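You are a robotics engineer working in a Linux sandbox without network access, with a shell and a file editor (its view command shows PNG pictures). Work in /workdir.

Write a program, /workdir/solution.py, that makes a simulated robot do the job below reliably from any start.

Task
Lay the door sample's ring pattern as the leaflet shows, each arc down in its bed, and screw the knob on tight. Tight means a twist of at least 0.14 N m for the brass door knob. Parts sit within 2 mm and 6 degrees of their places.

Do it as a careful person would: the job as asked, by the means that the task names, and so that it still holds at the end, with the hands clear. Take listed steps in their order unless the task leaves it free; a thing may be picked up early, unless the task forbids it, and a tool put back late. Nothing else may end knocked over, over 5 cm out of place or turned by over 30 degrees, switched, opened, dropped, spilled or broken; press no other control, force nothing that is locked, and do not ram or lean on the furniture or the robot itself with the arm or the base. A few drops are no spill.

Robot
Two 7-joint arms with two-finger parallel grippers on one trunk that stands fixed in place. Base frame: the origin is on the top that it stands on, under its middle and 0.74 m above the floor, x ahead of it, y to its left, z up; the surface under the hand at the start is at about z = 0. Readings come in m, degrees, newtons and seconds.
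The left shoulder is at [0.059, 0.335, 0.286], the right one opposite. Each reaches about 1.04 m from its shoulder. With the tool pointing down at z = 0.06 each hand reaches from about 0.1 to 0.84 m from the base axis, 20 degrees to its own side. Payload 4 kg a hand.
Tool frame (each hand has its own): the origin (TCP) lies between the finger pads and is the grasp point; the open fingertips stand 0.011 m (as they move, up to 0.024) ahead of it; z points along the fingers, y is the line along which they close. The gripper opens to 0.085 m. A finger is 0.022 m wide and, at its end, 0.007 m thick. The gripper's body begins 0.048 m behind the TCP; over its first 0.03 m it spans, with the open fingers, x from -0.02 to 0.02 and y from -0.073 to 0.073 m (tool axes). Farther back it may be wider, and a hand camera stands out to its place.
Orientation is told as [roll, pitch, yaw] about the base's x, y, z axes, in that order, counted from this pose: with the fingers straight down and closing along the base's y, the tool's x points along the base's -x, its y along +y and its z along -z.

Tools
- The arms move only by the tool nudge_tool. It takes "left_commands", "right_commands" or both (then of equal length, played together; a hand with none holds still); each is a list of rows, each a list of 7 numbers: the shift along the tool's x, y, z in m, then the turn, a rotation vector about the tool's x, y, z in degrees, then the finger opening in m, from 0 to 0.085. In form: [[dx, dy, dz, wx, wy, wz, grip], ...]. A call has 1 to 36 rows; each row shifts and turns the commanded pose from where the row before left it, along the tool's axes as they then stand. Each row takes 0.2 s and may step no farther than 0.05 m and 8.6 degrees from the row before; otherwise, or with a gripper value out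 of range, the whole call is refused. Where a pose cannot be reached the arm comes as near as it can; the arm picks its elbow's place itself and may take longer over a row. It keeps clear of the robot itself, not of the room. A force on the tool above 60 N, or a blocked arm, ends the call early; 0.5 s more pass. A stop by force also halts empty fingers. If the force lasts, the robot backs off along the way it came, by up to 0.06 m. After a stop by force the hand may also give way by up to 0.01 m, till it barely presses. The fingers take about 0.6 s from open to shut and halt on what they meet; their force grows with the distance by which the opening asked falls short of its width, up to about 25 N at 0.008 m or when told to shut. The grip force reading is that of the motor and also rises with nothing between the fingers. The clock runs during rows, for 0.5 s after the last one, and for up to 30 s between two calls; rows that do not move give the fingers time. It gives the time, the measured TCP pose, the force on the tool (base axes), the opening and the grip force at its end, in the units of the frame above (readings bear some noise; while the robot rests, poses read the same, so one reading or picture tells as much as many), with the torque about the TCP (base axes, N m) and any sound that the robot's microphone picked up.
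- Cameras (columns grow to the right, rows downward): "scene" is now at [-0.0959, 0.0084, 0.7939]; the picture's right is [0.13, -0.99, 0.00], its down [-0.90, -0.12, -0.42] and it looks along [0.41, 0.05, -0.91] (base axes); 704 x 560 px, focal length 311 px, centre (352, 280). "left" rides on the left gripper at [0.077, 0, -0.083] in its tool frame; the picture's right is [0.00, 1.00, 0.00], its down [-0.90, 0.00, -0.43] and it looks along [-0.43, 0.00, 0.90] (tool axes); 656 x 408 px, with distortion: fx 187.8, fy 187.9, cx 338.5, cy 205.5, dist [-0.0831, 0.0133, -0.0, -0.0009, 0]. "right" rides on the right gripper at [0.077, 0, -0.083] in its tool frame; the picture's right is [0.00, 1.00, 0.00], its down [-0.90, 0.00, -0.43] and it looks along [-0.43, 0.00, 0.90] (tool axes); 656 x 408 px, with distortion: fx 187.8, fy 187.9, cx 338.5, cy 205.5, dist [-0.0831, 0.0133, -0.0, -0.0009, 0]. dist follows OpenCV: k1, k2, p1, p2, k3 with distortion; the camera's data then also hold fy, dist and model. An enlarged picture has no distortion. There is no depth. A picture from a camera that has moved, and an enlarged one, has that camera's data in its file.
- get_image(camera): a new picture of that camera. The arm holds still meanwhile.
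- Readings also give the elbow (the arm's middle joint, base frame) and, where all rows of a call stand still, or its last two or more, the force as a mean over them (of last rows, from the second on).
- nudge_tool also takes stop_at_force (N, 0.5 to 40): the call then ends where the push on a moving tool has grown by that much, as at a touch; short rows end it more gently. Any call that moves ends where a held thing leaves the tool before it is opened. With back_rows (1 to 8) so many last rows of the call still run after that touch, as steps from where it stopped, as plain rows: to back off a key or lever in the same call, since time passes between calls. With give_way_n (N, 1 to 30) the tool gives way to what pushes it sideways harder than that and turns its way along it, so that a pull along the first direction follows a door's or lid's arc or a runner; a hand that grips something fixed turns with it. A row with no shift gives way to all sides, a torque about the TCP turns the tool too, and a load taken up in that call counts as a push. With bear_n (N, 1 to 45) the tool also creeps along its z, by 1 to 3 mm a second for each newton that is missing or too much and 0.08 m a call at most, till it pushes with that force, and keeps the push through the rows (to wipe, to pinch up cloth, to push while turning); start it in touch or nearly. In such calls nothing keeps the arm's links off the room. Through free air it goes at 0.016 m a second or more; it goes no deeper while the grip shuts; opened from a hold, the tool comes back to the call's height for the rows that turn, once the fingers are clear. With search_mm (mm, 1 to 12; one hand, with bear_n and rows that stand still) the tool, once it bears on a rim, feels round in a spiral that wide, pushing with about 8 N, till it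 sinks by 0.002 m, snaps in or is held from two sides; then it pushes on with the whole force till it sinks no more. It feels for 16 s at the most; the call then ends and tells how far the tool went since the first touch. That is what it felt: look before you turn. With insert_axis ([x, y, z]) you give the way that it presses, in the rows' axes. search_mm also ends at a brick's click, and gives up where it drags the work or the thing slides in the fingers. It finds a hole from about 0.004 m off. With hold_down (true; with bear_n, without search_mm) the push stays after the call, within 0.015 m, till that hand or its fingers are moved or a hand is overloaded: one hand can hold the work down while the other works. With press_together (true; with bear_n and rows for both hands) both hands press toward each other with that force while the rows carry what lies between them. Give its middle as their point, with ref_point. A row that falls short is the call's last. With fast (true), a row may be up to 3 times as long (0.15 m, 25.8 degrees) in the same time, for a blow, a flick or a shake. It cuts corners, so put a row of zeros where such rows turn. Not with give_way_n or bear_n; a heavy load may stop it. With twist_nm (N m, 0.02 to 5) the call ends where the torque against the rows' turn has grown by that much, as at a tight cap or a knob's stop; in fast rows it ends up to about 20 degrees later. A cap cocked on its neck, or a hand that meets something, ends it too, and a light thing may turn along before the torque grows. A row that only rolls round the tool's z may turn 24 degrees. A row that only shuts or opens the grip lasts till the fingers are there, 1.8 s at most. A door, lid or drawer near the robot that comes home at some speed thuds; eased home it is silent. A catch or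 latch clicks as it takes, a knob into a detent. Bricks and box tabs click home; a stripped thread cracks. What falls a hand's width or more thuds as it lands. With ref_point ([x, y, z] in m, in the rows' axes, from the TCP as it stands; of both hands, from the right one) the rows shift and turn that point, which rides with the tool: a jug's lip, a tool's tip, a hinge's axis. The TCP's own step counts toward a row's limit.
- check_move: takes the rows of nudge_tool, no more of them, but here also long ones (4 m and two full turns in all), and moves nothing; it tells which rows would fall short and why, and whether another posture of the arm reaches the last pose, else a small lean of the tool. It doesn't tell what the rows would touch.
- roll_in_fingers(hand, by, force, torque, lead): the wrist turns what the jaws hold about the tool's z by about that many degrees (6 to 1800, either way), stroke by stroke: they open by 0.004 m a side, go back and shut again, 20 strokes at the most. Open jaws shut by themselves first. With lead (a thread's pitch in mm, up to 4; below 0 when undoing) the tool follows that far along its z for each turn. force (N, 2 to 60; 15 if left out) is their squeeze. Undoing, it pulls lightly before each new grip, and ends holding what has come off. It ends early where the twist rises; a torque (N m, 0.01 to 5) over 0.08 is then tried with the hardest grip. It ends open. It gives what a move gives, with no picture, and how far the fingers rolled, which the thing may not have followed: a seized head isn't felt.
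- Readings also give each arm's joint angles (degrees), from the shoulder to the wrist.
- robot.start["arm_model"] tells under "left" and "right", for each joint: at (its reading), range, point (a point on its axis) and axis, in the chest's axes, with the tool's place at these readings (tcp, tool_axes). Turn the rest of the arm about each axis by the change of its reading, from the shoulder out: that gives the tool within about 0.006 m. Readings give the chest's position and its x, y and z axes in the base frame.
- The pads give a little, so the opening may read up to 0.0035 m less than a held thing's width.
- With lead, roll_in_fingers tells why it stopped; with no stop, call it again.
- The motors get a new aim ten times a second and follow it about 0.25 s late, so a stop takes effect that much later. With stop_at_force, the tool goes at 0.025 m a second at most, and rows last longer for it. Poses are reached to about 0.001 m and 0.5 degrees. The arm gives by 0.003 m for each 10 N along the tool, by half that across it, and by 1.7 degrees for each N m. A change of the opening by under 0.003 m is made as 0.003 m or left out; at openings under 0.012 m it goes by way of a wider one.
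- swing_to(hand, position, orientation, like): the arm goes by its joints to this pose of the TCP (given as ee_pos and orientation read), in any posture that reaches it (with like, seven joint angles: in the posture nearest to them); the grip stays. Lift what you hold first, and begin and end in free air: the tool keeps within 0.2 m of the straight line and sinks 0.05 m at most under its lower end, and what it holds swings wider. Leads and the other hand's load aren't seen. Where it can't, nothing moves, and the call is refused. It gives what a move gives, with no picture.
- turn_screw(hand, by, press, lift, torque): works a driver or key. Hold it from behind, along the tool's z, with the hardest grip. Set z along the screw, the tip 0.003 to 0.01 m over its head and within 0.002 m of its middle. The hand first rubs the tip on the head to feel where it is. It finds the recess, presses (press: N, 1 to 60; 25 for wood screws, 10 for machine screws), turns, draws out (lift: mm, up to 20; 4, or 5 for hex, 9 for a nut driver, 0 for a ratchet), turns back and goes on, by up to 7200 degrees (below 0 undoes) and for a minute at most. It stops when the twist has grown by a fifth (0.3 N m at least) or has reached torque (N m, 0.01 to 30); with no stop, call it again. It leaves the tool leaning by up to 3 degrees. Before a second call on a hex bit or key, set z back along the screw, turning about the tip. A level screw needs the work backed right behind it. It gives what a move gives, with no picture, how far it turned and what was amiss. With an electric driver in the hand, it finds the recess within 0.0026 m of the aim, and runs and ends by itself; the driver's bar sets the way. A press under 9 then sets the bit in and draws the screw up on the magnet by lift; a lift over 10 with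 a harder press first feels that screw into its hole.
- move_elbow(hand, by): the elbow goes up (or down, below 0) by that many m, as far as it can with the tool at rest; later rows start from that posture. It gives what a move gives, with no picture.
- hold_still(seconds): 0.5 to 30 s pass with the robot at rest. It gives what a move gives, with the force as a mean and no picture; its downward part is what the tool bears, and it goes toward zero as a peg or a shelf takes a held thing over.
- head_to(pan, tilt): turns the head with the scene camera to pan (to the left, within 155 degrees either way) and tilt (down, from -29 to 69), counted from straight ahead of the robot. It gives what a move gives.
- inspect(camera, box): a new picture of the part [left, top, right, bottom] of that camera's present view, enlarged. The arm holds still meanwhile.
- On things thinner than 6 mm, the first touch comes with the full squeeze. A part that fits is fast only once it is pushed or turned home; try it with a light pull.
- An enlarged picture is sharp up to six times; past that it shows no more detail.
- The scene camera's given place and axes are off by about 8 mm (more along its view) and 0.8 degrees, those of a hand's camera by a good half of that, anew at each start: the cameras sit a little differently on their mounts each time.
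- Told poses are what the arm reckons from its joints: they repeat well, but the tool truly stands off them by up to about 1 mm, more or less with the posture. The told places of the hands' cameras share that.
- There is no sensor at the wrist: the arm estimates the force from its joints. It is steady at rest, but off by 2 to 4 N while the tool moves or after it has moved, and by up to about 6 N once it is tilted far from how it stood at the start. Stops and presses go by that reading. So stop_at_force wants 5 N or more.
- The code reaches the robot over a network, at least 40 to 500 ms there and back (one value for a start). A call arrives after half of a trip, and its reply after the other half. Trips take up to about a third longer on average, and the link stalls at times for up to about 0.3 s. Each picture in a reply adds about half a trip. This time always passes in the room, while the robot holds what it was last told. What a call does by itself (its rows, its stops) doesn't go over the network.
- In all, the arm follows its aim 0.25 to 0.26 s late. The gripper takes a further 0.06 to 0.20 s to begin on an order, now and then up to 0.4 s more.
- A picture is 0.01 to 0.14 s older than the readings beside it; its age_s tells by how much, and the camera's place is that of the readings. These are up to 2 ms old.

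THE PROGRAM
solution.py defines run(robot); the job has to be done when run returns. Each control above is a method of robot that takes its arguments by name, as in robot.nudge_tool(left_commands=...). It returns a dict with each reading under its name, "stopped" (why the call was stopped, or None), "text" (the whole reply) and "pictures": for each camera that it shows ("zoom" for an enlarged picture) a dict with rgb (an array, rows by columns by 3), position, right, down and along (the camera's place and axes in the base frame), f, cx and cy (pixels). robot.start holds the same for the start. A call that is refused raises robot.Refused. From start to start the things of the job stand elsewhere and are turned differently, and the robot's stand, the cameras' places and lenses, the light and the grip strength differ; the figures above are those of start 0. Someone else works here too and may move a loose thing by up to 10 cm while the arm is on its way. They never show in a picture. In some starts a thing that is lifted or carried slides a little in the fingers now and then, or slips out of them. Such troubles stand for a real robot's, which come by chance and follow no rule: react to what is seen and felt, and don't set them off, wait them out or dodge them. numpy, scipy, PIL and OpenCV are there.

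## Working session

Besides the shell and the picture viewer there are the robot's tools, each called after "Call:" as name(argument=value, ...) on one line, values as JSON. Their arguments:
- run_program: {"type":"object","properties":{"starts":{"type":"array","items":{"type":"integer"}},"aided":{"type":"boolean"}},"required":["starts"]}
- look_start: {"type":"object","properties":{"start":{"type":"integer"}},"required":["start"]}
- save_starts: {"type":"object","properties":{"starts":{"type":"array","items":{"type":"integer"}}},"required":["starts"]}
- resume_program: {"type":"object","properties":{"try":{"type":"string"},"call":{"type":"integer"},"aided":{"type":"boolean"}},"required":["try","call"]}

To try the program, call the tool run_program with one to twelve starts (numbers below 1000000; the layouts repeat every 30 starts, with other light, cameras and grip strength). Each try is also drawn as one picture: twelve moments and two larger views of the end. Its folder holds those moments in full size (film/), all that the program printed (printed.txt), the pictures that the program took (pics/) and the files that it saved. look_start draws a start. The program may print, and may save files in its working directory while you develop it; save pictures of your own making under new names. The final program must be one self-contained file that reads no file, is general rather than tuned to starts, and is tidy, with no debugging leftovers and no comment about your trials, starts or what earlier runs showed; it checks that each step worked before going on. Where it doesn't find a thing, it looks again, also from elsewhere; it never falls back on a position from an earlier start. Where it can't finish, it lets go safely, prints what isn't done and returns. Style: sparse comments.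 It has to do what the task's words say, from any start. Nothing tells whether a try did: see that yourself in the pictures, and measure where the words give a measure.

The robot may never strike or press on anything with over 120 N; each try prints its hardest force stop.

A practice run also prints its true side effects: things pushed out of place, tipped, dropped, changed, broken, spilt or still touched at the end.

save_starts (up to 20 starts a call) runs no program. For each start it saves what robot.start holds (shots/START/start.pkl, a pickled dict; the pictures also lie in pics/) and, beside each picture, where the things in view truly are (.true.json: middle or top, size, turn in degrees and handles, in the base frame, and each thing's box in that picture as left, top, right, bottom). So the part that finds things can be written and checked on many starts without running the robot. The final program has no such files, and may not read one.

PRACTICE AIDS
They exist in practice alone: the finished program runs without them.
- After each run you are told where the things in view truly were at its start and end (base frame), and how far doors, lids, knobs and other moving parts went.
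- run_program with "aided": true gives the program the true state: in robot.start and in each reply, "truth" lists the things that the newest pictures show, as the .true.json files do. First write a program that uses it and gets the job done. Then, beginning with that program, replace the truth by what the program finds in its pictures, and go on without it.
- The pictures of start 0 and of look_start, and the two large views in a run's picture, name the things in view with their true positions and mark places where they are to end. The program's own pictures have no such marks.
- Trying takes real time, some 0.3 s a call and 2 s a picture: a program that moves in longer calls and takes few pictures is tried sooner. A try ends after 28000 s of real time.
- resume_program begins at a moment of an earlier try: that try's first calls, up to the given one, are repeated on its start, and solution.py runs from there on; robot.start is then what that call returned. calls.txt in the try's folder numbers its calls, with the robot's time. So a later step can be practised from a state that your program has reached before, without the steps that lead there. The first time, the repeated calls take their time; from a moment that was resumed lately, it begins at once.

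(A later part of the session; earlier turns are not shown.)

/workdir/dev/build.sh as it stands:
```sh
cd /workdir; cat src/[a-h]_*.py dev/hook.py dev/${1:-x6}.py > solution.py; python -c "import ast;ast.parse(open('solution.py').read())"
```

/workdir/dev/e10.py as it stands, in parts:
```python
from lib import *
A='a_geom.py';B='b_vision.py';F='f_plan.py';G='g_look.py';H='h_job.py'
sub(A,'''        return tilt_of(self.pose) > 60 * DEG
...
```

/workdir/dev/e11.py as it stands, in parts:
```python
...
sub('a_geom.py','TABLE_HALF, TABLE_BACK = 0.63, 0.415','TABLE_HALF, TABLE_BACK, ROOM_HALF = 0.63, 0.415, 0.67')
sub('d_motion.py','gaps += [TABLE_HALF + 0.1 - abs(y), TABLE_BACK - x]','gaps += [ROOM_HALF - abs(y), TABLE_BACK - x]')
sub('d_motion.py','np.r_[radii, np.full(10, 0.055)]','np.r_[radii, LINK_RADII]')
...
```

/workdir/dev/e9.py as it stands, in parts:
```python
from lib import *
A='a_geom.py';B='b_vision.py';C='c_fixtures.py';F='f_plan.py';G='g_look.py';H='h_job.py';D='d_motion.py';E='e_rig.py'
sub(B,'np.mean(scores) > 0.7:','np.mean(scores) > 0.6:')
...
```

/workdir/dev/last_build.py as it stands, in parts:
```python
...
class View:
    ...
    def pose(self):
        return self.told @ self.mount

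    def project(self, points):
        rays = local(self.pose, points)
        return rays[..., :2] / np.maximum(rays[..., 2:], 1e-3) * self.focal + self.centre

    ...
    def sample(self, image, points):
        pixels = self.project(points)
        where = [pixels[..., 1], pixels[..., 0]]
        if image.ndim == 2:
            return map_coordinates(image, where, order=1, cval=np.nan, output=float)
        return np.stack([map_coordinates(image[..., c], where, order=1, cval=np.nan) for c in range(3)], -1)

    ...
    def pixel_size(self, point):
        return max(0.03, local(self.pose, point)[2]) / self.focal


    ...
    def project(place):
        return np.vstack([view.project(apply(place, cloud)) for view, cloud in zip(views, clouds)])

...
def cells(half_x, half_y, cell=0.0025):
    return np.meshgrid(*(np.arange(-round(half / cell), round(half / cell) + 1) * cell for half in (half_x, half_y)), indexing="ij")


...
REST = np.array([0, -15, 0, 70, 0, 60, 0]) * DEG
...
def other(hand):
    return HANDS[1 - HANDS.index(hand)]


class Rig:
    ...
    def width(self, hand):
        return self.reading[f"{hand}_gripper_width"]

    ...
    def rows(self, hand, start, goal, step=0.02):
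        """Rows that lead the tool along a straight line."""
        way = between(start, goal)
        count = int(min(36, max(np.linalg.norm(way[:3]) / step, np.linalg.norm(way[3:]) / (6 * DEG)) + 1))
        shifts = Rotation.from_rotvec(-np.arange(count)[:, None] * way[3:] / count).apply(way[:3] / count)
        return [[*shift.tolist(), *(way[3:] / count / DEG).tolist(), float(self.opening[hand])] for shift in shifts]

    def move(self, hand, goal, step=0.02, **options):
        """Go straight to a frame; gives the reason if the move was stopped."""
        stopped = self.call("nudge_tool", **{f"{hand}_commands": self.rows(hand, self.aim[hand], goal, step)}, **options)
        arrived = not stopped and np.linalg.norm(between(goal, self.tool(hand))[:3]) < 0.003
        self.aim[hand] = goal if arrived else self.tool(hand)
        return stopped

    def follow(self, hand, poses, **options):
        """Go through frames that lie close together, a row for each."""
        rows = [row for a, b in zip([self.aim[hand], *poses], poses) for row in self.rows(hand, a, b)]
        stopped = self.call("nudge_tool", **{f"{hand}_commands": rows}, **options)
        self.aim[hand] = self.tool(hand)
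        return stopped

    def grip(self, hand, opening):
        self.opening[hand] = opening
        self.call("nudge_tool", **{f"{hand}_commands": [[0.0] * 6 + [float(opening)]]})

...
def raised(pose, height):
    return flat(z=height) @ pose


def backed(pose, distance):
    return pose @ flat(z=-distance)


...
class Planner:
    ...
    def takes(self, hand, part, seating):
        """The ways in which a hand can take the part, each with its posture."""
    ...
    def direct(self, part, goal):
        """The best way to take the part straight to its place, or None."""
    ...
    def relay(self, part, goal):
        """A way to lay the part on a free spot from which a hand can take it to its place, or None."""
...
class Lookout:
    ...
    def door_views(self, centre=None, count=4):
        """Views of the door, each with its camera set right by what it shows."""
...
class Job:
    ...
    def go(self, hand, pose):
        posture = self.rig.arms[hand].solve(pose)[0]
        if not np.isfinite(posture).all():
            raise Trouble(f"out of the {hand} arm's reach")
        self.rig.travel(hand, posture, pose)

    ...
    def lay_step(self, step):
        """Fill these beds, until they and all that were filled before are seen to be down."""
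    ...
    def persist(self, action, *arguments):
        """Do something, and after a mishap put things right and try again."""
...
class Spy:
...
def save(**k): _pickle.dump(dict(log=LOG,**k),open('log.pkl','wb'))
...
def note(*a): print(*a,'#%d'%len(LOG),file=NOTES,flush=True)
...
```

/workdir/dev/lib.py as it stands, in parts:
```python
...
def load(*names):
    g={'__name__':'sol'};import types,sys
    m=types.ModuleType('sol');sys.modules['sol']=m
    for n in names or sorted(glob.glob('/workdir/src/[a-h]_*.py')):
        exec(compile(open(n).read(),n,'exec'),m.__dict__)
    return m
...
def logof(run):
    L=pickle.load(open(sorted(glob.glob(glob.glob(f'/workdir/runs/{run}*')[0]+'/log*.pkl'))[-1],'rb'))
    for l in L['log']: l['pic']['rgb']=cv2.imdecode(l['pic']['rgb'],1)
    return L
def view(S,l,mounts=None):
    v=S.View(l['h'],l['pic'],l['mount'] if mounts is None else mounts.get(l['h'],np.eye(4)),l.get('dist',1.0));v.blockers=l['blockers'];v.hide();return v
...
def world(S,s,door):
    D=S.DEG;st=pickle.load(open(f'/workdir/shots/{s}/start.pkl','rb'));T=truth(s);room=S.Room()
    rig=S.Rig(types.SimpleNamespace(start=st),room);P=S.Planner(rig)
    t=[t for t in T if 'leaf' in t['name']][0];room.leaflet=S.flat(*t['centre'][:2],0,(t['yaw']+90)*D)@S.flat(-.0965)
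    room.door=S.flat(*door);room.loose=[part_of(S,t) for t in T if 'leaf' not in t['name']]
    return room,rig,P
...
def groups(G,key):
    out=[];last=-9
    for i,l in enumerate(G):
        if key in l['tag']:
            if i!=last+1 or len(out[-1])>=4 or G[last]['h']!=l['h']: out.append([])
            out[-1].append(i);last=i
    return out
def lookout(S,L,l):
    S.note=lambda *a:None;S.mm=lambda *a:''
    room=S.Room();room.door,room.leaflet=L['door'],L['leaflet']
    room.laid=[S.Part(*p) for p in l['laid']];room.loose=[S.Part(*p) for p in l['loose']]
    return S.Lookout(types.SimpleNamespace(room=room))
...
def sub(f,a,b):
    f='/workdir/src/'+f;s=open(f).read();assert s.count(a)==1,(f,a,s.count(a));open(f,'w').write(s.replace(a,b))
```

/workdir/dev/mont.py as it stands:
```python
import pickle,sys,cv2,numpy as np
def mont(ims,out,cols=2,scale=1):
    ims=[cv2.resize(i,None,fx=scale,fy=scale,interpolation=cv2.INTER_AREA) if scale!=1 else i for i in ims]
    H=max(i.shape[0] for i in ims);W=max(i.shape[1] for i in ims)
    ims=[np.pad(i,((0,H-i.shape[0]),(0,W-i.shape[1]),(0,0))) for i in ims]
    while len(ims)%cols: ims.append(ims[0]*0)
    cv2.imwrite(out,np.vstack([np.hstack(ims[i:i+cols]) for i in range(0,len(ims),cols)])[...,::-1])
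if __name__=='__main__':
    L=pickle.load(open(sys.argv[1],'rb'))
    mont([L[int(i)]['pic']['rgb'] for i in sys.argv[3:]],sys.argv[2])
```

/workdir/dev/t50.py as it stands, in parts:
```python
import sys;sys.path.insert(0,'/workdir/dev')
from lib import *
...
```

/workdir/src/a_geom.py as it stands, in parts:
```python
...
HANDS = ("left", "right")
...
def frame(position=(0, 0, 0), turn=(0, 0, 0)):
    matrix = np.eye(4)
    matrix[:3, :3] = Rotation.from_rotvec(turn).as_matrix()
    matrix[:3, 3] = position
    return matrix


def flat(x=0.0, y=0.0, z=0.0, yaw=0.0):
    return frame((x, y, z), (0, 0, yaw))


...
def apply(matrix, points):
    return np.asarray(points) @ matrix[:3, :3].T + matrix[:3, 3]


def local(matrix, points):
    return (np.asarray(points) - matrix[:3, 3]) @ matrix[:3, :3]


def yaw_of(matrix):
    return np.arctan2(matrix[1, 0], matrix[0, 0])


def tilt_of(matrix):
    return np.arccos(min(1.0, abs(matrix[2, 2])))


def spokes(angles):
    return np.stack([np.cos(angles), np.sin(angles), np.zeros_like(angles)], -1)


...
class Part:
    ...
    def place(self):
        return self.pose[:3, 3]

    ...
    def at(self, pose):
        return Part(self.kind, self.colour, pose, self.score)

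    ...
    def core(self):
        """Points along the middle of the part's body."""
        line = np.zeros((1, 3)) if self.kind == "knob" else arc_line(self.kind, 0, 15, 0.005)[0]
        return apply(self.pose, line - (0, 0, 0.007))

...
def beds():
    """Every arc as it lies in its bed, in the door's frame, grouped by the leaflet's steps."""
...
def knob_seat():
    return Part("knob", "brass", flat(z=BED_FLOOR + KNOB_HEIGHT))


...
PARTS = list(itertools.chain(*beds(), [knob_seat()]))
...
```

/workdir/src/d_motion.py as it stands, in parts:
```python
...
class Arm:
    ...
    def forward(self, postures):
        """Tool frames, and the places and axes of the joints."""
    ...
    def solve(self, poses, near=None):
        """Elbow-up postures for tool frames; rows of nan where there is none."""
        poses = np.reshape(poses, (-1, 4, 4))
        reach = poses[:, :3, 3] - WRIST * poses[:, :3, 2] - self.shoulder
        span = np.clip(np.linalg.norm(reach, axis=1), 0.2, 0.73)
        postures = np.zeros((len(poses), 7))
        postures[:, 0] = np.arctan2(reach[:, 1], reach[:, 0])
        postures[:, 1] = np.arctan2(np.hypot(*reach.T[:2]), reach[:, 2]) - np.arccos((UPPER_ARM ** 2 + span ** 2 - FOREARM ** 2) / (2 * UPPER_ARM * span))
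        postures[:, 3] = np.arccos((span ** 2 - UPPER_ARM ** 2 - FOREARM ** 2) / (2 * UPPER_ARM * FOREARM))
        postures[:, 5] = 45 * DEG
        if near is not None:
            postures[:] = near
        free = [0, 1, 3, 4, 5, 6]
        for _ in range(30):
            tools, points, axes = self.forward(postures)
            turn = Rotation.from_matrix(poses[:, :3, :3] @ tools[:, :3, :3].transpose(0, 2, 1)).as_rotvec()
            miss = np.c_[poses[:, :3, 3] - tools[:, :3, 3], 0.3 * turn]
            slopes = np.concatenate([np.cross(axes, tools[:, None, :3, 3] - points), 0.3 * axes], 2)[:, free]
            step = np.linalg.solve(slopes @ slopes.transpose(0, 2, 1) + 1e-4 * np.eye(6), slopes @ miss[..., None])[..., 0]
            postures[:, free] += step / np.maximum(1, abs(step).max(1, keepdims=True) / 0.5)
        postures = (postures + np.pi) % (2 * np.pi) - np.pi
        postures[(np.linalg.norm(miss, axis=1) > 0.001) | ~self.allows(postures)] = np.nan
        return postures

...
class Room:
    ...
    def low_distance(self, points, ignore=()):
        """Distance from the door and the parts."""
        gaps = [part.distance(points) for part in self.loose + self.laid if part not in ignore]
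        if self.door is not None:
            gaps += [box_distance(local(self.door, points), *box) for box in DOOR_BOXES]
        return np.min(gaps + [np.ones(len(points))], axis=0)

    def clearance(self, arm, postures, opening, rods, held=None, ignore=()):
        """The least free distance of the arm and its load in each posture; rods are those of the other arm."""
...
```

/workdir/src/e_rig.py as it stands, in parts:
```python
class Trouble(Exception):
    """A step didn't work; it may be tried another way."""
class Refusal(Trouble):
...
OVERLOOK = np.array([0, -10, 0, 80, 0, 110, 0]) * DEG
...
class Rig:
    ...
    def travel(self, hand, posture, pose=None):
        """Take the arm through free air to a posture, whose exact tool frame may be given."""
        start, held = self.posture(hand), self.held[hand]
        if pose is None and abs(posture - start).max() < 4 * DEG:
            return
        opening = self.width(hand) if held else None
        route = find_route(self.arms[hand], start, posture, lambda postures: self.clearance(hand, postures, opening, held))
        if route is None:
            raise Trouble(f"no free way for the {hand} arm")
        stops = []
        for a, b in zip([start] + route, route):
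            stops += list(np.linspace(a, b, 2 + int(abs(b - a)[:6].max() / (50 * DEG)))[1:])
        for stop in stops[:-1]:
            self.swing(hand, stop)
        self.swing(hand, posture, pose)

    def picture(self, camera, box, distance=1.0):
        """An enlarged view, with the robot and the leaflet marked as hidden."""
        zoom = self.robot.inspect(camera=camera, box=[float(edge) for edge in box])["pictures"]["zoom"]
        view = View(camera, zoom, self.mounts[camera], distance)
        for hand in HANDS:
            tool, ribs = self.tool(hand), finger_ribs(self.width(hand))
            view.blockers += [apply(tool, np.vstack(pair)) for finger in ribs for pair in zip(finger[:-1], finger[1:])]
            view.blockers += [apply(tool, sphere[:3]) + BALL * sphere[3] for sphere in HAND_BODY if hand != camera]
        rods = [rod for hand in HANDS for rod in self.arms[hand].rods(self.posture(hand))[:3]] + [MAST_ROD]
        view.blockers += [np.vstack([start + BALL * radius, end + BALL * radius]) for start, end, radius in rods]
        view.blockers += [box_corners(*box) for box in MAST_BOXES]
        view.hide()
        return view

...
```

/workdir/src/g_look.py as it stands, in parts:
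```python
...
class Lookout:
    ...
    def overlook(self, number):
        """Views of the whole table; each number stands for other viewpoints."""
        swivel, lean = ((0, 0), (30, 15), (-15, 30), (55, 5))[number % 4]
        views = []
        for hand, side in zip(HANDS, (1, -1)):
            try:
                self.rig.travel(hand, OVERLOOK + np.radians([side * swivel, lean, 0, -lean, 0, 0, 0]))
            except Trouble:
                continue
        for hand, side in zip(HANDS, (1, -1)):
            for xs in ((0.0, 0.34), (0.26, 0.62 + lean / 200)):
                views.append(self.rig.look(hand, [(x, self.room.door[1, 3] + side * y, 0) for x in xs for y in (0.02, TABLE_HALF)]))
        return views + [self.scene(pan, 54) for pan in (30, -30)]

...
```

```bash
cd /workdir; cat > dev/e12.py <<'E'
import sys;sys.path.insert(0,'/workdir/dev')
from lib import *
sub('d_motion.py','postures[:, 0] = np.arctan2(reach[:, 1], reach[:, 0])','postures[:, 0] = self.axes[0, 2] * np.arctan2(reach[:, 1], reach[:, 0])')
sub('g_look.py','((0, 0), (30, 15), (-15, 30), (55, 5))[number % 4]','((0, 0), (30, 15), (-18, 25), (55, 5))[number]')
sub('g_look.py','''        for hand, side in zip(HANDS, (1, -1)):
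            try:
                self.rig.travel(hand, OVERLOOK + np.radians([side * swivel, lean, 0, -lean, 0, 0, 0]))
            except Trouble:
                continue
''','''        for hand in HANDS:
            with suppress(Refusal):
                self.rig.travel(hand, OVERLOOK + np.radians([swivel, lean, 0, -lean, 0, 0, 0]))
''')
sub('e_rig.py','''raise Trouble(f"no free way for the {hand} arm")''','''raise Refusal(f"no free way for the {hand} arm")''')
E
python dev/e12.py; python dev/t50.py | tail -2; cat > dev/t49.py <<'E'
import sys;sys.path.insert(0,'/workdir/dev')
from lib import *
np.set_printoptions(precision=3,suppress=True,linewidth=170)
S=load();D=S.DEG
for s,dy in((1,.1),(0,0),(2,-.2)):
    room,rig,P=world(S,s,(.36,dy,0,0))
    for hand,side in zip(S.HANDS,(1,-1)):
        qs=np.array([S.OVERLOOK+np.radians([sw,l,0,-l,0,0,0]) for sw,l in((0,0),(30,15),(-18,25),(55,5))])
        print(dy,hand,np.array([rig.clearance(hand,q,other_posture=q)[0] for q in qs]),rig.arms[hand].forward(qs)[0][:,:3,3].round(2).tolist())
E
python dev/t49.py; ls dev/t*.py | xargs grep -l "P.direct" | paste -sd' '; cat dev/t43.py
```

```text
left 0.6256666666666667 odd 0.0 0.0 0.019712306872669155
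right 0.626 odd 0.0 0.0 0.019701810436634718
0.1 left [0.226 0.125 0.228 0.022] [[0.28, 0.33, 0.5], [0.35, 0.16, 0.5], [0.45, 0.45, 0.49], [0.21, 0.12, 0.5]]
0.1 right [0.155 0.125 0.041 0.022] [[0.28, -0.33, 0.5], [0.35, -0.16, 0.5], [0.44, -0.45, 0.49], [0.21, -0.12, 0.5]]
0 left [0.226 0.125 0.141 0.022] [[0.28, 0.33, 0.5], [0.35, 0.16, 0.5], [0.44, 0.45, 0.49], [0.21, 0.12, 0.5]]
0 right [0.226 0.125 0.141 0.022] [[0.28, -0.33, 0.5], [0.35, -0.16, 0.5], [0.45, -0.45, 0.49], [0.21, -0.12, 0.5]]
-0.2 left [ 0.055  0.074 -0.059  0.022] [[0.28, 0.33, 0.5], [0.35, 0.16, 0.5], [0.44, 0.45, 0.49], [0.21, 0.12, 0.5]]
-0.2 right [0.226 0.125 0.228 0.022] [[0.28, -0.33, 0.5], [0.35, -0.16, 0.5], [0.45, -0.45, 0.49], [0.21, -0.12, 0.5]]
dev/t43.py dev/t45.py dev/t8.py
from lib import *
S=load();D=S.DEG
room,rig,P=world(S,1,(0.36,0.1,0,0));goal=S.knob_seat().at(room.door@S.knob_seat().pose)
room.laid=[b.at(room.door@b.pose) for b in S.PARTS[:-1]]
rng=np.random.default_rng(0)
for k in range(10):
    while 1:
        x,y=rng.uniform(.1,.55),rng.uniform(-.45,.3);room.loose=[]
        if room.low_distance(np.array([[x,y,.01]]))[0]>.03 and room.fixture_distance(np.array([[x,y,.01]]))[0]>.03 and np.hypot(x-.06,y+.335)>.09: break
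    out=[]
    for a in(180,78):
        p=goal.tipped(a);p=p.at(S.flat(x,y,0,rng.uniform(0,6))@p.pose);room.loose=[p];t=time.time();w=P.direct(p,goal) or P.relay(p,goal)
        out.append(w and (w.hand,round(float(w.cost),1),round(S.tilt_of(p.pose@w.hold)/D),w.rest is not None and round(S.tilt_of(w.lean@w.hold)/D),round(time.time()-t)))
    print(round(x,2),round(y,2),out)
```

```bash
cd /workdir; python - <<'E'
import sys;sys.path.insert(0,'/workdir/dev')
from lib import *
sub('g_look.py','(55, 5))[number]','(48, 5))[number]')
E
cat dev/t8.py; grep -h "brass door knob middle" /dev/null; python - <<'E'
import sys;sys.path.insert(0,'/workdir/dev')
from lib import *
import re
for s in range(20):
    f=[d for d in sorted(glob.glob(f'/workdir/runs/*_start{s}/log.pkl')+glob.glob(f'/workdir/runs/*_start{s+30}/log.pkl'))]
    print(s,len(f),end='; ')
E
```

```text
from lib import *
import sys,types
S=load();D=S.DEG
for s in map(int,sys.argv[1:]):
    st=pickle.load(open(f'../shots/{s}/start.pkl','rb'));T=truth(s);room=S.Room()
    rig=S.Rig(types.SimpleNamespace(start=st),room);P=S.Planner(rig)
    t=[t for t in T if 'leaf' in t['name']][0];room.leaflet=S.flat(*t['centre'][:2],0,(t['yaw']+90)*D)@S.flat(-.0965)
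    v=S.View('scene',st['pictures']['scene'],np.eye(4));x,y=S.cells(.125,.125)
    m=S.best_match;got=[]
    S.best_match=lambda *a:(got.append(m(*a)),got[-1])[1]
    S.find_door(v,[S.flat(t['centre'][0]-.3,t['centre'][1])],.08);S.best_match=m;d=got[0][0]
    room.door=S.flat(round((d[0,3]-.01)/.05)*.05+.01,round(d[1,3]/.05)*.05)
    room.loose=[part_of(S,t) for t in T if 'leaf' not in t['name']];out=[];t0=time.time()
    for goal in sum(S.beds(),[])+[S.Part('knob','brass',S.flat(z=S.DOOR_TOP+S.KNOB_HEIGHT))]:
        goal=goal.at(room.door@goal.pose);c=[p for p in room.loose if p.name==goal.name]
        if not c: out.append('-');continue
        W=[(P.direct(p,goal),p) for p in c];W=[w for w in W if w[0]]
        if W: w,p=min(W,key=lambda w:w[0].cost);out.append('%s%.0f'%(w.hand[0],w.cost))
        else:
            p=c[0];w=P.relay(p,goal)
            out.append('[%s t%.0f c%.0f]'%(w.hand[0],S.tilt_of(w.hold)/D,w.cost) if w else 'FAIL%s%s'%(p.kind,p.place[:2].round(2)))
        room.loose.remove(p);room.laid.append(goal)
    print(s,room.door[:2,3].round(2),round(time.time()-t0),' '.join(out))
0 9; 1 3; 2 4; 3 2; 4 1; 5 4; 6 3; 7 2; 8 2; 9 3; 10 2; 11 1; 12 1; 13 2; 14 2; 15 2; 16 1; 17 1; 18 1; 19 1; 
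```

```bash
cd /workdir/dev; cat > t51.py <<'E'
from lib import *
import sys,types
S=load();D=S.DEG
for s in map(int,sys.argv[1:]):
    L=pickle.load(open(sorted(glob.glob(f'/workdir/runs/*_start{s}/log.pkl')+glob.glob(f'/workdir/runs/*_start{s+30}/log.pkl'))[-1],'rb'))
    d=L['door'];room,rig,P=world(S,s,(*d[:2,3],0,S.yaw_of(d)));out=[];t0=time.time()
    far=max(abs(p.place[1]-d[1,3]) for p in room.loose)
    for goal in S.PARTS:
        goal=goal.at(room.door@goal.pose);c=[p for p in room.loose if p.name==goal.name]
        if not c: out.append('-');continue
        W=[(P.direct(p,goal),p) for p in c];W=[w for w in W if w[0]]
        if W: w,p=min(W,key=lambda w:w[0].cost);out.append('%s%.0f'%(w.hand[0],w.cost))
        else:
            p=c[0];w=P.relay(p,goal)
            out.append('[%s t%.0f c%.0f]'%(w.hand[0],S.tilt_of(w.hold)/D,w.cost) if w else 'FAIL%s%s'%(p.kind,p.place[:2].round(2)))
        room.loose.remove(p);room.laid.append(goal)
    print(s,room.door[:2,3].round(2),round(far,2),round(time.time()-t0),' '.join(out),flush=True)
E
export OMP_NUM_THREADS=1 OPENBLAS_NUM_THREADS=1; (python t51.py 0 1 2 3 4 5 6 7 8 9 > /tmp/a.txt 2>&1 &) ; python t51.py 10 11 12 13 14 15 16 17 18 19 > /tmp/b.txt 2>&1; sleep 15; cat /tmp/a.txt /tmp/b.txt
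```

```text
0 [0.36 0.  ] 0.52 7 r1 [r t15 c2] r0 l1 r0 l2 l0 r0 r0 r2 l0 l0 [r t15 c2] [l t25 c3] l0
1 [0.36 0.1 ] 0.47 6 r0 l0 r0 r0 r1 l0 r0 l0 l1 l1 r0 l0 l0 [l t0 c1] [l t15 c1]
2 [ 0.36 -0.2 ] 0.5 5 r0 [r t25 c3] r1 r0 r2 r0 l0 r0 l0 r0 r0 r0 l0 l0 r0
3 [ 0.36 -0.  ] 0.51 5 l1 l4 l0 r0 l0 l0 l0 r0 l0 [l t35 c3] l0 r0 l1 l1 l0
4 [0.36 0.1 ] 0.51 4 r0 l0 l0 l0 l1 l0 l0 r0 r2 l1 l0 l0 l1 [r t15 c2] l0
5 [0.36 0.1 ] 0.54 7 [l t15 c3] r0 l0 l0 l0 [l t25 c3] l0 l0 [l t35 c3] l2 l0 l0 l0 [r t0 c6] r1
6 [ 0.31 -0.05] 0.5 8 r1 l1 r0 r0 [l t15 c4] r0 l0 r0 l0 [l t25 c3] r0 r0 l1 [r t15 c2] l0
7 [0.36 0.1 ] 0.45 7 l0 [r t35 c5] l0 r0 r0 l0 r0 l0 l0 l1 l1 l1 [r t15 c2] [l t15 c2] l0
8 [ 0.36 -0.  ] 0.45 4 l0 l0 r0 l0 l3 l0 l0 r0 r1 l0 l0 l0 l0 [l t25 c3] l0
9 [ 0.31 -0.15] 0.51 4 r1 [r t15 c2] r0 r0 l0 l2 l0 l0 l3 r1 r0 r0 l0 r0 -
10 [ 0.36 -0.2 ] 0.44 4 r0 l0 r0 r0 - r3 r0 r0 l0 l0 r0 r0 l0 r1 r0
11 [0.36 0.  ] 0.52 5 r0 r3 l0 l1 l0 [l t15 c2] l0 l0 l1 r3 l0 r0 l1 [l t45 c5] l0
12 [0.36 0.  ] 0.45 6 [l t15 c3] r1 l0 r0 l0 l0 r0 l0 l0 r0 l0 r0 l1 [l t15 c2] r0
13 [0.36 0.  ] 0.54 5 r0 l0 l0 l0 l1 r2 r0 l0 l0 r0 l0 r3 [l t45 c6] [l t35 c4] l0
14 [ 0.36 -0.2 ] 0.45 10 r0 r3 r1 r0 [l t15 c4] r0 r0 r0 l0 l0 r0 r0 [r t0 c1] [l t35 c5] [r t35 c2]
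15 [0.36 0.1 ] 0.48 4 r0 l1 l0 r0 r0 l2 l0 l0 r2 l4 l0 l1 [l t25 c3] [l t15 c2] r0
16 [0.36 0.  ] 0.46 7 l0 [l t15 c2] r0 r0 r2 [l t15 c2] r0 r0 l0 r1 l0 l0 l1 [l t25 c3] l0
17 [ 0.36 -0.2 ] 0.54 5 - r0 r0 r0 r1 [r t25 c3] r0 r0 l1 l0 r0 r0 l0 r0 r0
18 [ 0.36 -0.1 ] 0.55 5 r1 [r t15 c3] r0 r0 r1 l0 r0 r0 r1 l1 r0 l0 l0 l0 r0
19 [0.36 0.1 ] 0.44 7 r0 l0 r0 l0 r1 l0 l0 l0 r1 l1 l0 l0 [r t0 c4] [l t35 c4] l0
```

```bash
cd /workdir; for f in runs/0{1,2}*/notes.txt; do if grep -q "slipped" $f; then echo "## $(basename $(dirname $f))"; grep -A7 "slipped" $f | grep -E "slipped|stray|toppled \[\(|==" | cut -c1-150 | head -6; fi; done 2>/dev/null | head -90; ls -d runs/0{1,2}* | wc -l
```

```text
## 015_start0
SLIP the cream inner arc slipped out 175.9 [ 0.525 -0.321  0.064] t: 175.9
== cream inner arc right 0.2 direct 0 194.0 #29
## 018_start5
TROUBLE the cream corner arc slipped out 1032.1 #174
stray cream corner arc 0.97 [0.1867 0.1854 0.0137] 3 #177
stray cream corner arc 0.84 [0.374  0.1243 0.0412] 3 #177
== cream corner arc left 2.5 direct 0 1067.0 #184
## 018_start6
TROUBLE the gold middle arc slipped out 402.1 #74
stray gold middle arc 0.94 [ 0.2477 -0.1529  0.0321] 11 #78
== gold middle arc left 4.2 direct 0 422.0 #78
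## 019_start7
TROUBLE the cream corner arc slipped out 624.4 #98
stray cream corner arc 0.93 [0.4388 0.3456 0.0136] 2 #102
== cream corner arc left 0.0 direct 0 642.5 #102
## 019_start8
TROUBLE the cream corner arc slipped out 761.8 #120
stray cream corner arc 0.99 [0.521  0.2747 0.0135] 1 #124
== cream corner arc left 0.2 direct 0 782.1 #124
## 019_start9
TROUBLE the cream inner arc slipped out 141.5 #26
stray cream inner arc 0.85 [ 0.4661 -0.4661  0.0138] 1 #30
== cream inner arc right 0.2 direct 0 156.5 #30
TROUBLE the cream corner arc slipped out 653.4 #119
TROUBLE the cream corner arc slipped out 1381.5 #313
stray cream corner arc 0.86 [0.3716 0.0875 0.014 ] 3 #317
## 021_start11
TROUBLE the teal outer arc slipped out 571.7 #98
stray teal outer arc 0.91 [0.3006 0.4219 0.013 ] 0 #102
== teal outer arc left 0.1 direct 0 0 592.8 #102
## 022_start13
TROUBLE the gold middle arc slipped out 258.1 #48
stray gold middle arc 0.99 [ 0.2014 -0.2802  0.0128] 1 #51
== gold middle arc left 3.1 direct 0 0 283.4 #51
## 023_start18
TROUBLE the cream corner arc slipped out 684.3 #108
stray cream corner arc 1.0 [0.6034 0.2004 0.0131] 3 #111
== cream corner arc left 0.1 direct 0 0 697.1 #111
## 023_start19
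TROUBLE the cream corner arc slipped out 487.8 #91
stray cream corner arc 0.8 [0.4406 0.4859 0.0127] 3 #95
== cream corner arc left 0.0 direct 0 0 504.3 #95
## 024_start31
TROUBLE the brass knob slipped out 761.2 #133
## 024_start35
TROUBLE the teal inner arc slipped out 101.5 #16
stray teal inner arc 0.96 [ 0.1741 -0.3562  0.0132] 1 #18
== teal inner arc left 3.4 relay 25 0 133.1 #18
== teal inner arc left 2.2 direct 0 0 173.1 #22
TROUBLE the brass knob slipped out 1104.8 #163
== brass knob right 0.0 direct 0 0 1122.8 #167
## 024_start37
TROUBLE the gold outer arc slipped out 526.4 #86
stray gold outer arc 0.99 [0.388  0.3282 0.0128] 1 #90
== gold outer arc left 0.8 direct 0 0 547.2 #90
## 025_start31
TROUBLE the brass knob slipped out 682.3 #122
toppled [('brass knob', np.float64(0.82), array([ 0.2042, -0.1827,  0.0197]), array([ 0.02, -0.01, -1.  ]))] #125
== brass knob right 8.2 relay 25 75 694.3 #125
toppled [('brass knob', np.float64(0.81), array([ 0.3377, -0.0976,  0.0161]), array([-0.94,  0.06,  0.32]))] #133
45
```

```bash
cd /workdir/dev; cat > t52.py <<'E'
from lib import *
S=load();D=S.DEG;rows=[]
for run in ('025_start31','025_start38','024_start33','023_start17'):
    L=logof(run);l=L['log'][-2];v=view(S,l);rgb=cv2.resize(l['pic']['rgb'],v.warm.shape[::-1])
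    c=v.project(L['door'][:3,3]+(0,0,.03)).astype(int);h=int(.11/v.pixel_size(L['door'][:3,3]));sl=np.s_[max(0,c[1]-h):c[1]+h,max(0,c[0]-h):c[0]+h]
    g=lambda a,lo,hi:cv2.cvtColor(np.uint8(np.clip((a-lo)/(hi-lo),0,1)*255),cv2.COLOR_GRAY2BGR)
    ims=[rgb[...,::-1],cv2.applyColorMap(g(v.warm,0,2),cv2.COLORMAP_JET),cv2.applyColorMap(g(v.green,0,1),cv2.COLORMAP_JET),cv2.applyColorMap(g(v.light,3.5,5.5),cv2.COLORMAP_JET)]
    rows.append(np.hstack([cv2.resize(i[sl],(330,330)) for i in ims]));print(v.warm.shape,v.pixel_size(L['door'][:3,3]))
print([t for t in l['truth'] if 'knob' in t['name']])
cv2.imwrite('../v/a.png',np.vstack(rows))
E
python t52.py
```

```text
(412, 656) 0.0006344348368691159
(412, 656) 0.0006367908608008388
(412, 656) 0.0007706281339704839
(412, 656) 0.0006057160401729444
[{'name': 'brass door knob', 'centre': [0.36, -0.2, 0.037], 'size': [0.032, 0.032, 0.037], 'yaw': 25.0, 'tilt': 0, 'foot_top_z': [0.018, 0.055]}]
```

View /workdir/v/a.png

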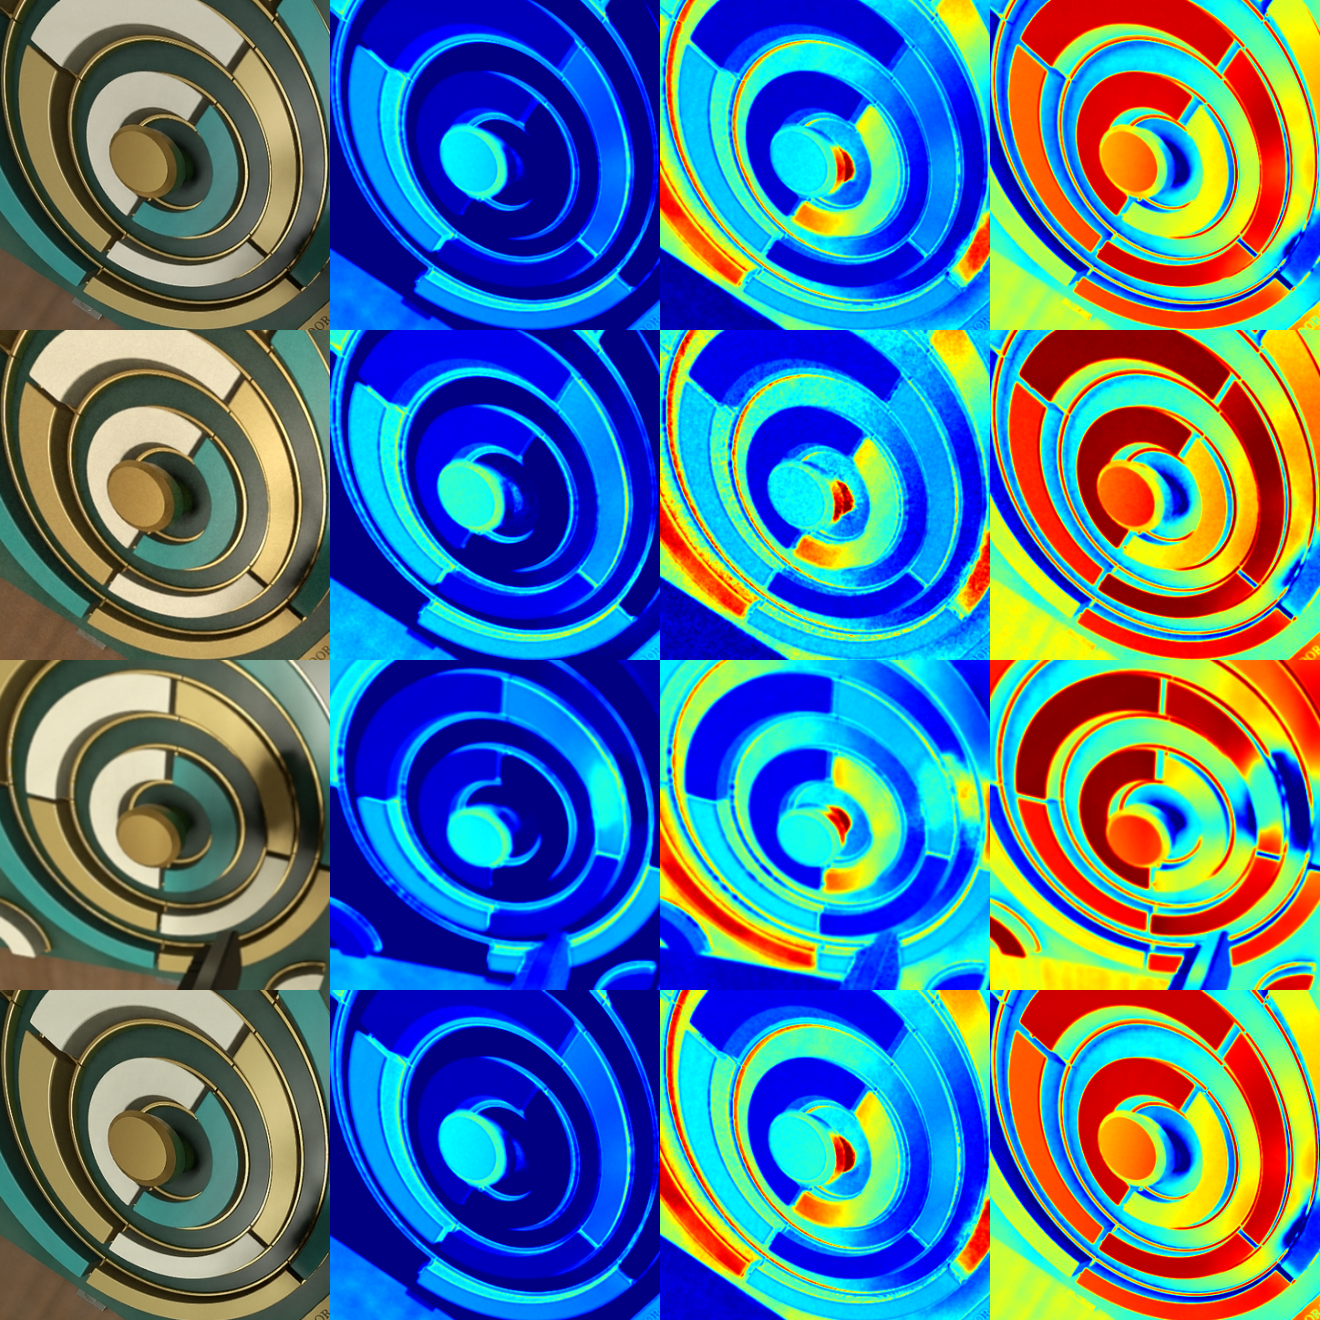

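```bash
cd /workdir/dev; cat > t53.py <<'E'
from lib import *
import sys
S=load();D=S.DEG
def head(views,room):
    x,y=S.cells(.15,.15,.003)
    pts=np.vstack([S.apply(room.door,np.c_[x.ravel(),y.ravel(),np.full(x.size,z)]) for z in np.arange(.026,.064,.004)])
    gold=np.vstack([p.core()+(0,0,.007) for p in room.laid if p.colour=='gold'])
    sc=[]
    for v in views:
        k=2*round(.011/v.pixel_size(room.door[:3,3]))+1;disc=cv2.getStructuringElement(cv2.MORPH_ELLIPSE,(k,k)).astype(np.float32)
        w=np.clip(v.warm/np.nanmedian(v.sample(v.warm,gold))-.5,0,1)
        sc.append(np.where(v.sample(v.hidden,pts)==0,v.sample(cv2.filter2D(w,-1,disc/disc.sum()),pts),np.nan))
    sc=np.array(sc);s=np.nansum(sc,0)/np.maximum(3,np.isfinite(sc).sum(0))
    o=np.argsort(-s)[:3000];o=o[room.low_distance(pts[o])>.008]
    return (pts[o[0]],s[o[0]]) if len(o) else (np.zeros(3),0)
if __name__=='__main__':
  for run in sys.argv[1:]:
    L=logof(run);G=L['log'];out=[]
    for key in('check_beds','knob_is_home'):
        g=groups(G,key)
        if not g: continue
        g=g[-1];lo=lookout(S,L,G[g[0]]);lo.room.laid=[b.at(L['door']@b.pose) for b in S.PARTS[:-1]];lo.room.loose=[]
        p,s=head([view(S,G[i]) for i in g],lo.room);out.append((len(g),round(float(s),2),S.local(L['door'],p).round(3).tolist()))
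    print(run,out)
E
python t53.py $(cd ../runs; ls -d 023* 024* 025*) 2>&1 | grep -v Warn
```

```text
023_start15 [(4, 0.57, [0.006, -0.15, 0.062]), (4, 0.76, [0.006, -0.006, 0.046])]
023_start16 [(3, 0.64, [0.012, -0.084, 0.038]), (4, 0.8, [0.006, -0.006, 0.046])]
023_start17 [(3, 0.52, [0.009, -0.15, 0.026]), (4, 0.81, [0.006, 0.006, 0.046])]
023_start18 [(4, 0.54, [0.021, -0.087, 0.042]), (4, 0.78, [0.006, -0.006, 0.046])]
023_start19 [(4, 0.57, [0.003, -0.144, 0.062]), (4, 0.76, [0.006, 0.006, 0.046])]
023_start39 [(3, 0.47, [-0.063, -0.024, 0.042]), (4, 0.8, [0.006, 0.006, 0.046])]
024_start30 [(4, 0.66, [-0.012, -0.15, 0.062]), (4, 0.74, [0.006, 0.006, 0.046])]
024_start31 [(3, 0.64, [0.015, -0.084, 0.038])]
024_start32 [(4, 0.52, [0.003, -0.141, 0.062]), (4, 0.77, [0.006, 0.006, 0.046])]
024_start33 [(3, 0.56, [-0.078, 0.042, 0.042]), (4, 0.75, [0.006, 0.006, 0.046])]
024_start34 [(4, 0.57, [-0.129, -0.015, 0.05]), (4, 0.84, [0.006, -0.006, 0.05])]
024_start35 [(4, 0.54, [0.006, -0.15, 0.058]), (4, 0.78, [0.006, 0.006, 0.046])]
024_start36 [(4, 0.56, [-0.033, -0.15, 0.058]), (4, 0.76, [0.006, 0.006, 0.046])]
024_start37 [(4, 0.56, [-0.135, -0.024, 0.034]), (4, 0.71, [0.006, 0.006, 0.046])]
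025_start31 [(3, 0.64, [0.015, -0.084, 0.038]), (4, 0.8, [0.006, -0.006, 0.046])]
025_start38 [(3, 0.47, [0.009, 0.072, 0.042]), (4, 0.75, [0.006, 0.006, 0.046])]
025_start40 [(4, 0.61, [0.087, -0.03, 0.062]), (4, 0.8, [0.006, 0.006, 0.046])]
```

```bash
cd /workdir; cat > dev/x9.py <<'E'
def tknob(job): return [t for t in job.rig.robot.zoom['truth'] if 'knob' in t['name']]
def drops(job,goal):
    rig,room=job.rig,job.room;rng=np.random.default_rng(int(abs(room.door[1,3])*1e5))
    hand=job.persist(job.fetch,goal)
    for k in range(10):
        r,a=.125*np.sqrt(rng.random()),rng.uniform(0,6.3);c=room.door[:3,3]+r*spokes(np.array(a))
        tool=rig.tool(hand);tool[:2,3]=c[:2];tool[2,3]=.09+.02*rng.random()
        rig.move(hand,raised(rig.tool(hand),.03));rig.move(hand,tool)
        rig.held[hand]=None;rig.opening[hand]=.06;d=.012*spokes(np.array(rng.uniform(0,6.3)))
        rig.follow(hand,[rig.aim[hand]@frame(d*i) for i in range(1,4)]);rig.move(hand,raised(rig.aim[hand],.05))
        job.lookout.door_views();t=tknob(job);note('DROP',t)
        if not t: return
        c=np.array(t[0]['centre']);part=Part('knob','brass',flat(c[0],c[1],max(.05,c[2]+.008)))
        ways=[w for h in HANDS for w,_ in job.planner.takes(h,part,True)];w=min(ways,key=lambda w:w.cost+rng.random()*.5);hand=w.hand
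        g=part.pose@w.hold;rig.travel(other(hand),REST);rig.grip(hand,.06);job.go(hand,backed(g,.06));rig.move(hand,backed(g,.03));s=rig.move(hand,g,stop_at_force=8);rig.grip(hand,0)
        w0=rig.width(hand);rig.move(hand,raised(rig.aim[hand],.02));note('GRAB',s,w0,rig.width(hand))
        if rig.width(hand)<.008: return
def run(robot):
    import traceback
    job=Job(Spy(robot));rig=job.rig
    try:
        job.persist(job.lookout.get_bearings)
        for step in beds(): job.lay_step([b.at(job.room.door@b.pose) for b in step])
        drops(job,knob_seat().at(job.room.door@knob_seat().pose))
    except Exception: print(traceback.format_exc()[-700:])
    save(door=job.room.door,mounts=job.rig.mounts,leaflet=job.room.leaflet)
E
sh dev/build.sh x9
```

```text
(no output)
```

Call:
run_program(starts=[41,42,44], aided=true)

```text
start 41: the program ran to its end; ended at 874 s after 464 calls; force stops 0; side effects: none; picture: runs/027_start41/film.png
truly, at the start (base frame, m): cream inner arc middle [0.272, -0.418, 0.007], turned -18.0 degrees; teal inner arc middle [0.461, -0.312, 0.007], turned -151.0 degrees; gold middle arc middle [0.44, -0.209, 0.007], turned -32.0 degrees; cream middle arc middle [0.102, -0.205, 0.007], turned -108.0 degrees; gold middle arc middle [0.183, -0.154, 0.007], turned 112.0 degrees; cream middle arc middle [0.325, -0.32, 0.007], turned 147.0 degrees; teal outer arc middle [0.352, 0.44, 0.007], turned 75.0 degrees; gold outer arc middle [0.434, 0.297, 0.007], turned -89.0 degrees; teal outer arc middle [0.492, 0.255, 0.007], turned -89.0 degrees; gold outer arc middle [0.139, 0.214, 0.007], turned 91.0 degrees; cream corner arc middle [0.303, 0.204, 0.007], turned -86.0 degrees; cream corner arc middle [0.248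, 0.521, 0.007], turned -73.0 degrees; cream corner arc middle [0.172, 0.37, 0.007], turned 87.0 degrees; cream corner arc middle [0.467, 0.461, 0.007], turned 77.0 degrees; brass door knob middle [0.312, -0.14, 0.019], turned -8.0 degrees; door sample leaflet middle [0.65, 0.025, 0.133], turned -89.0 degrees
truly, at the end (base frame, m): cream inner arc middle [0.381, 0.0, 0.025], turned -90.0 degrees; teal inner arc middle [0.339, 0.0, 0.025], turned 90.0 degrees; gold middle arc middle [0.401, 0.042, 0.025], turned -45.0 degrees; cream middle arc middle [0.319, 0.041, 0.025], turned 45.0 degrees; gold middle arc middle [0.319, -0.041, 0.025], turned 135.0 degrees; cream middle arc middle [0.401, -0.041, 0.025], turned -135.0 degrees; teal outer arc middle [0.299, -0.061, 0.025], turned 135.0 degrees; gold outer arc middle [0.421, -0.061, 0.025], turned -135.0 degrees; teal outer arc middle [0.421, 0.062, 0.025], turned -45.0 degrees; gold outer arc middle [0.299, 0.061, 0.025], turned 45.0 degrees; cream corner arc middle [0.461, 0.102, 0.025], turned 135.0 degrees; cream corner arc middle [0.259, -0.1, 0.025], turned -44.0 degrees; cream corner arc middle [0.259, 0.101, 0.025], turned -135.0 degrees; cream corner arc middle [0.461, -0.101, 0.025], turned 46.0 degrees; brass door knob middle [0.463, 0.213, 0.014], turned -20.0 degrees; door sample leaflet middle [0.65, 0.025, 0.133], turned -89.0 degrees

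start 42: the program ran to its end; ended at 801 s after 450 calls; force stops 0; side effects: none; picture: runs/027_start42/film.png
truly, at the start (base frame, m): cream inner arc middle [0.325, -0.398, 0.007], turned -89.0 degrees; teal inner arc middle [0.169, -0.286, 0.007], turned 100.0 degrees; gold middle arc middle [0.148, -0.166, 0.007], turned 121.0 degrees; cream middle arc middle [0.127, -0.044, 0.007], turned -19.0 degrees; gold middle arc middle [0.305, -0.261, 0.007], turned -113.0 degrees; cream middle arc middle [0.416, -0.245, 0.007], turned 54.0 degrees; teal outer arc middle [0.104, 0.191, 0.007], turned -176.0 degrees; gold outer arc middle [0.413, 0.268, 0.007], turned -89.0 degrees; teal outer arc middle [0.57, 0.336, 0.007], turned -166.0 degrees; gold outer arc middle [0.285, 0.227, 0.007], turned -71.0 degrees; cream corner arc middle [0.216, 0.45, 0.007], turned 112.0 degrees; cream corner arc middle [0.181, 0.091, 0.007], turned -87.0 degrees; cream corner arc middle [0.32, 0.368, 0.007], turned 116.0 degrees; cream corner arc middle [0.44, 0.406, 0.007], turned 136.0 degrees; brass door knob middle [0.488, -0.367, 0.019], turned -17.0 degrees; door sample leaflet middle [0.654, 0.038, 0.133], turned -89.0 degrees
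truly, at the end (base frame, m): cream inner arc middle [0.381, 0.0, 0.025], turned -90.0 degrees; teal inner arc middle [0.339, 0.0, 0.025], turned 90.0 degrees; gold middle arc middle [0.319, -0.041, 0.025], turned 135.0 degrees; cream middle arc middle [0.401, -0.041, 0.025], turned -135.0 degrees; gold middle arc middle [0.401, 0.041, 0.025], turned -45.0 degrees; cream middle arc middle [0.319, 0.041, 0.025], turned 45.0 degrees; teal outer arc middle [0.421, 0.061, 0.025], turned -45.0 degrees; gold outer arc middle [0.299, 0.062, 0.025], turned 45.0 degrees; teal outer arc middle [0.299, -0.061, 0.025], turned 135.0 degrees; gold outer arc middle [0.421, -0.061, 0.025], turned -135.0 degrees; cream corner arc middle [0.259, 0.101, 0.025], turned -134.0 degrees; cream corner arc middle [0.461, -0.101, 0.025], turned 45.0 degrees; cream corner arc middle [0.259, -0.101, 0.025], turned -44.0 degrees; cream corner arc middle [0.461, 0.102, 0.025], turned 135.0 degrees; brass door knob middle [0.104, -0.172, 0.014], turned -78.0 degrees

start 44: the program ran to its end; ended at 836 s after 472 calls; force stops 0; side effects: none; picture: runs/027_start44/film.png
truly, at the start (base frame, m): cream inner arc middle [0.229, -0.477, 0.007], turned -42.0 degrees; teal inner arc middle [0.48, -0.589, 0.007], turned 180.0 degrees; gold middle arc middle [0.155, -0.322, 0.007], turned 90.0 degrees; cream middle arc middle [0.369, -0.597, 0.007], turned 106.0 degrees; gold middle arc middle [0.332, -0.429, 0.007], turned -80.0 degrees; cream middle arc middle [0.421, -0.475, 0.007], turned 50.0 degrees; teal outer arc middle [0.09, -0.144, 0.007], turned -18.0 degrees; gold outer arc middle [0.402, 0.055, 0.007], turned -87.0 degrees; teal outer arc middle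 [0.474, 0.07, 0.007], turned -90.0 degrees; gold outer arc middle [0.296, 0.075, 0.007], turned -133.0 degrees; cream corner arc middle [0.148, 0.19, 0.007], turned 19.0 degrees; cream corner arc middle [0.102, 0.033, 0.007], turned -36.0 degrees; cream corner arc middle [0.557, 0.097, 0.007], turned 37.0 degrees; cream corner arc middle [0.317, 0.248, 0.007], turned -127.0 degrees; brass door knob middle [0.047, -0.433, 0.019], turned -106.0 degrees; door sample leaflet middle [0.661, -0.202, 0.133], turned -89.0 degrees
truly, at the end (base frame, m): cream inner arc middle [0.381, -0.2, 0.025], turned -90.0 degrees; teal inner arc middle [0.339, -0.2, 0.025], turned 90.0 degrees; gold middle arc middle [0.319, -0.241, 0.025], turned 135.0 degrees; cream middle arc middle [0.401, -0.241, 0.025], turned -135.0 degrees; gold middle arc middle [0.401, -0.159, 0.025], turned -45.0 degrees; cream middle arc middle [0.319, -0.159, 0.025], turned 45.0 degrees; teal outer arc middle [0.299, -0.261, 0.025], turned 135.0 degrees; gold outer arc middle [0.422, -0.261, 0.025], turned -135.0 degrees; teal outer arc middle [0.422, -0.139, 0.025], turned -45.0 degrees; gold outer arc middle [0.299, -0.139, 0.025], turned 45.0 degrees; cream corner arc middle [0.461, -0.301, 0.025], turned 45.0 degrees; cream corner arc middle [0.259, -0.099, 0.025], turned -135.0 degrees; cream corner arc middle [0.461, -0.099, 0.025], turned 135.0 degrees; cream corner arc middle [0.211, -0.34, 0.007], turned -82.0 degrees; brass door knob middle [0.241, -0.401, 0.019], turned -47.0 degrees; door sample leaflet middle [0.661, -0.202, 0.133], turned -89.0 degrees
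Traceback (most recent call last):
  File "solution.py", line 1747, in run
    drops(job,knob_seat().at(job.room.door@knob_seat().pose))
    ~~~~~^^^^^^^^^^^^^^^^^^^^^^^^^^^^^^^^^^^^^^^^^^^^^^^^^^^^
  File "solution.py", line 1737, in drops
    ways=[w for h in HANDS for w,_ in job.planner.takes(h,part,True)];w=min(ways,key=lambda w:w.cost+rng.random()*.5);hand=w.hand
                                                                        ~~~^^^^^^^^^^^^^^^^^^^^^^^^^^^^^^^^^^^^^^^^^^
ValueError: min() iterable argument is empty
```

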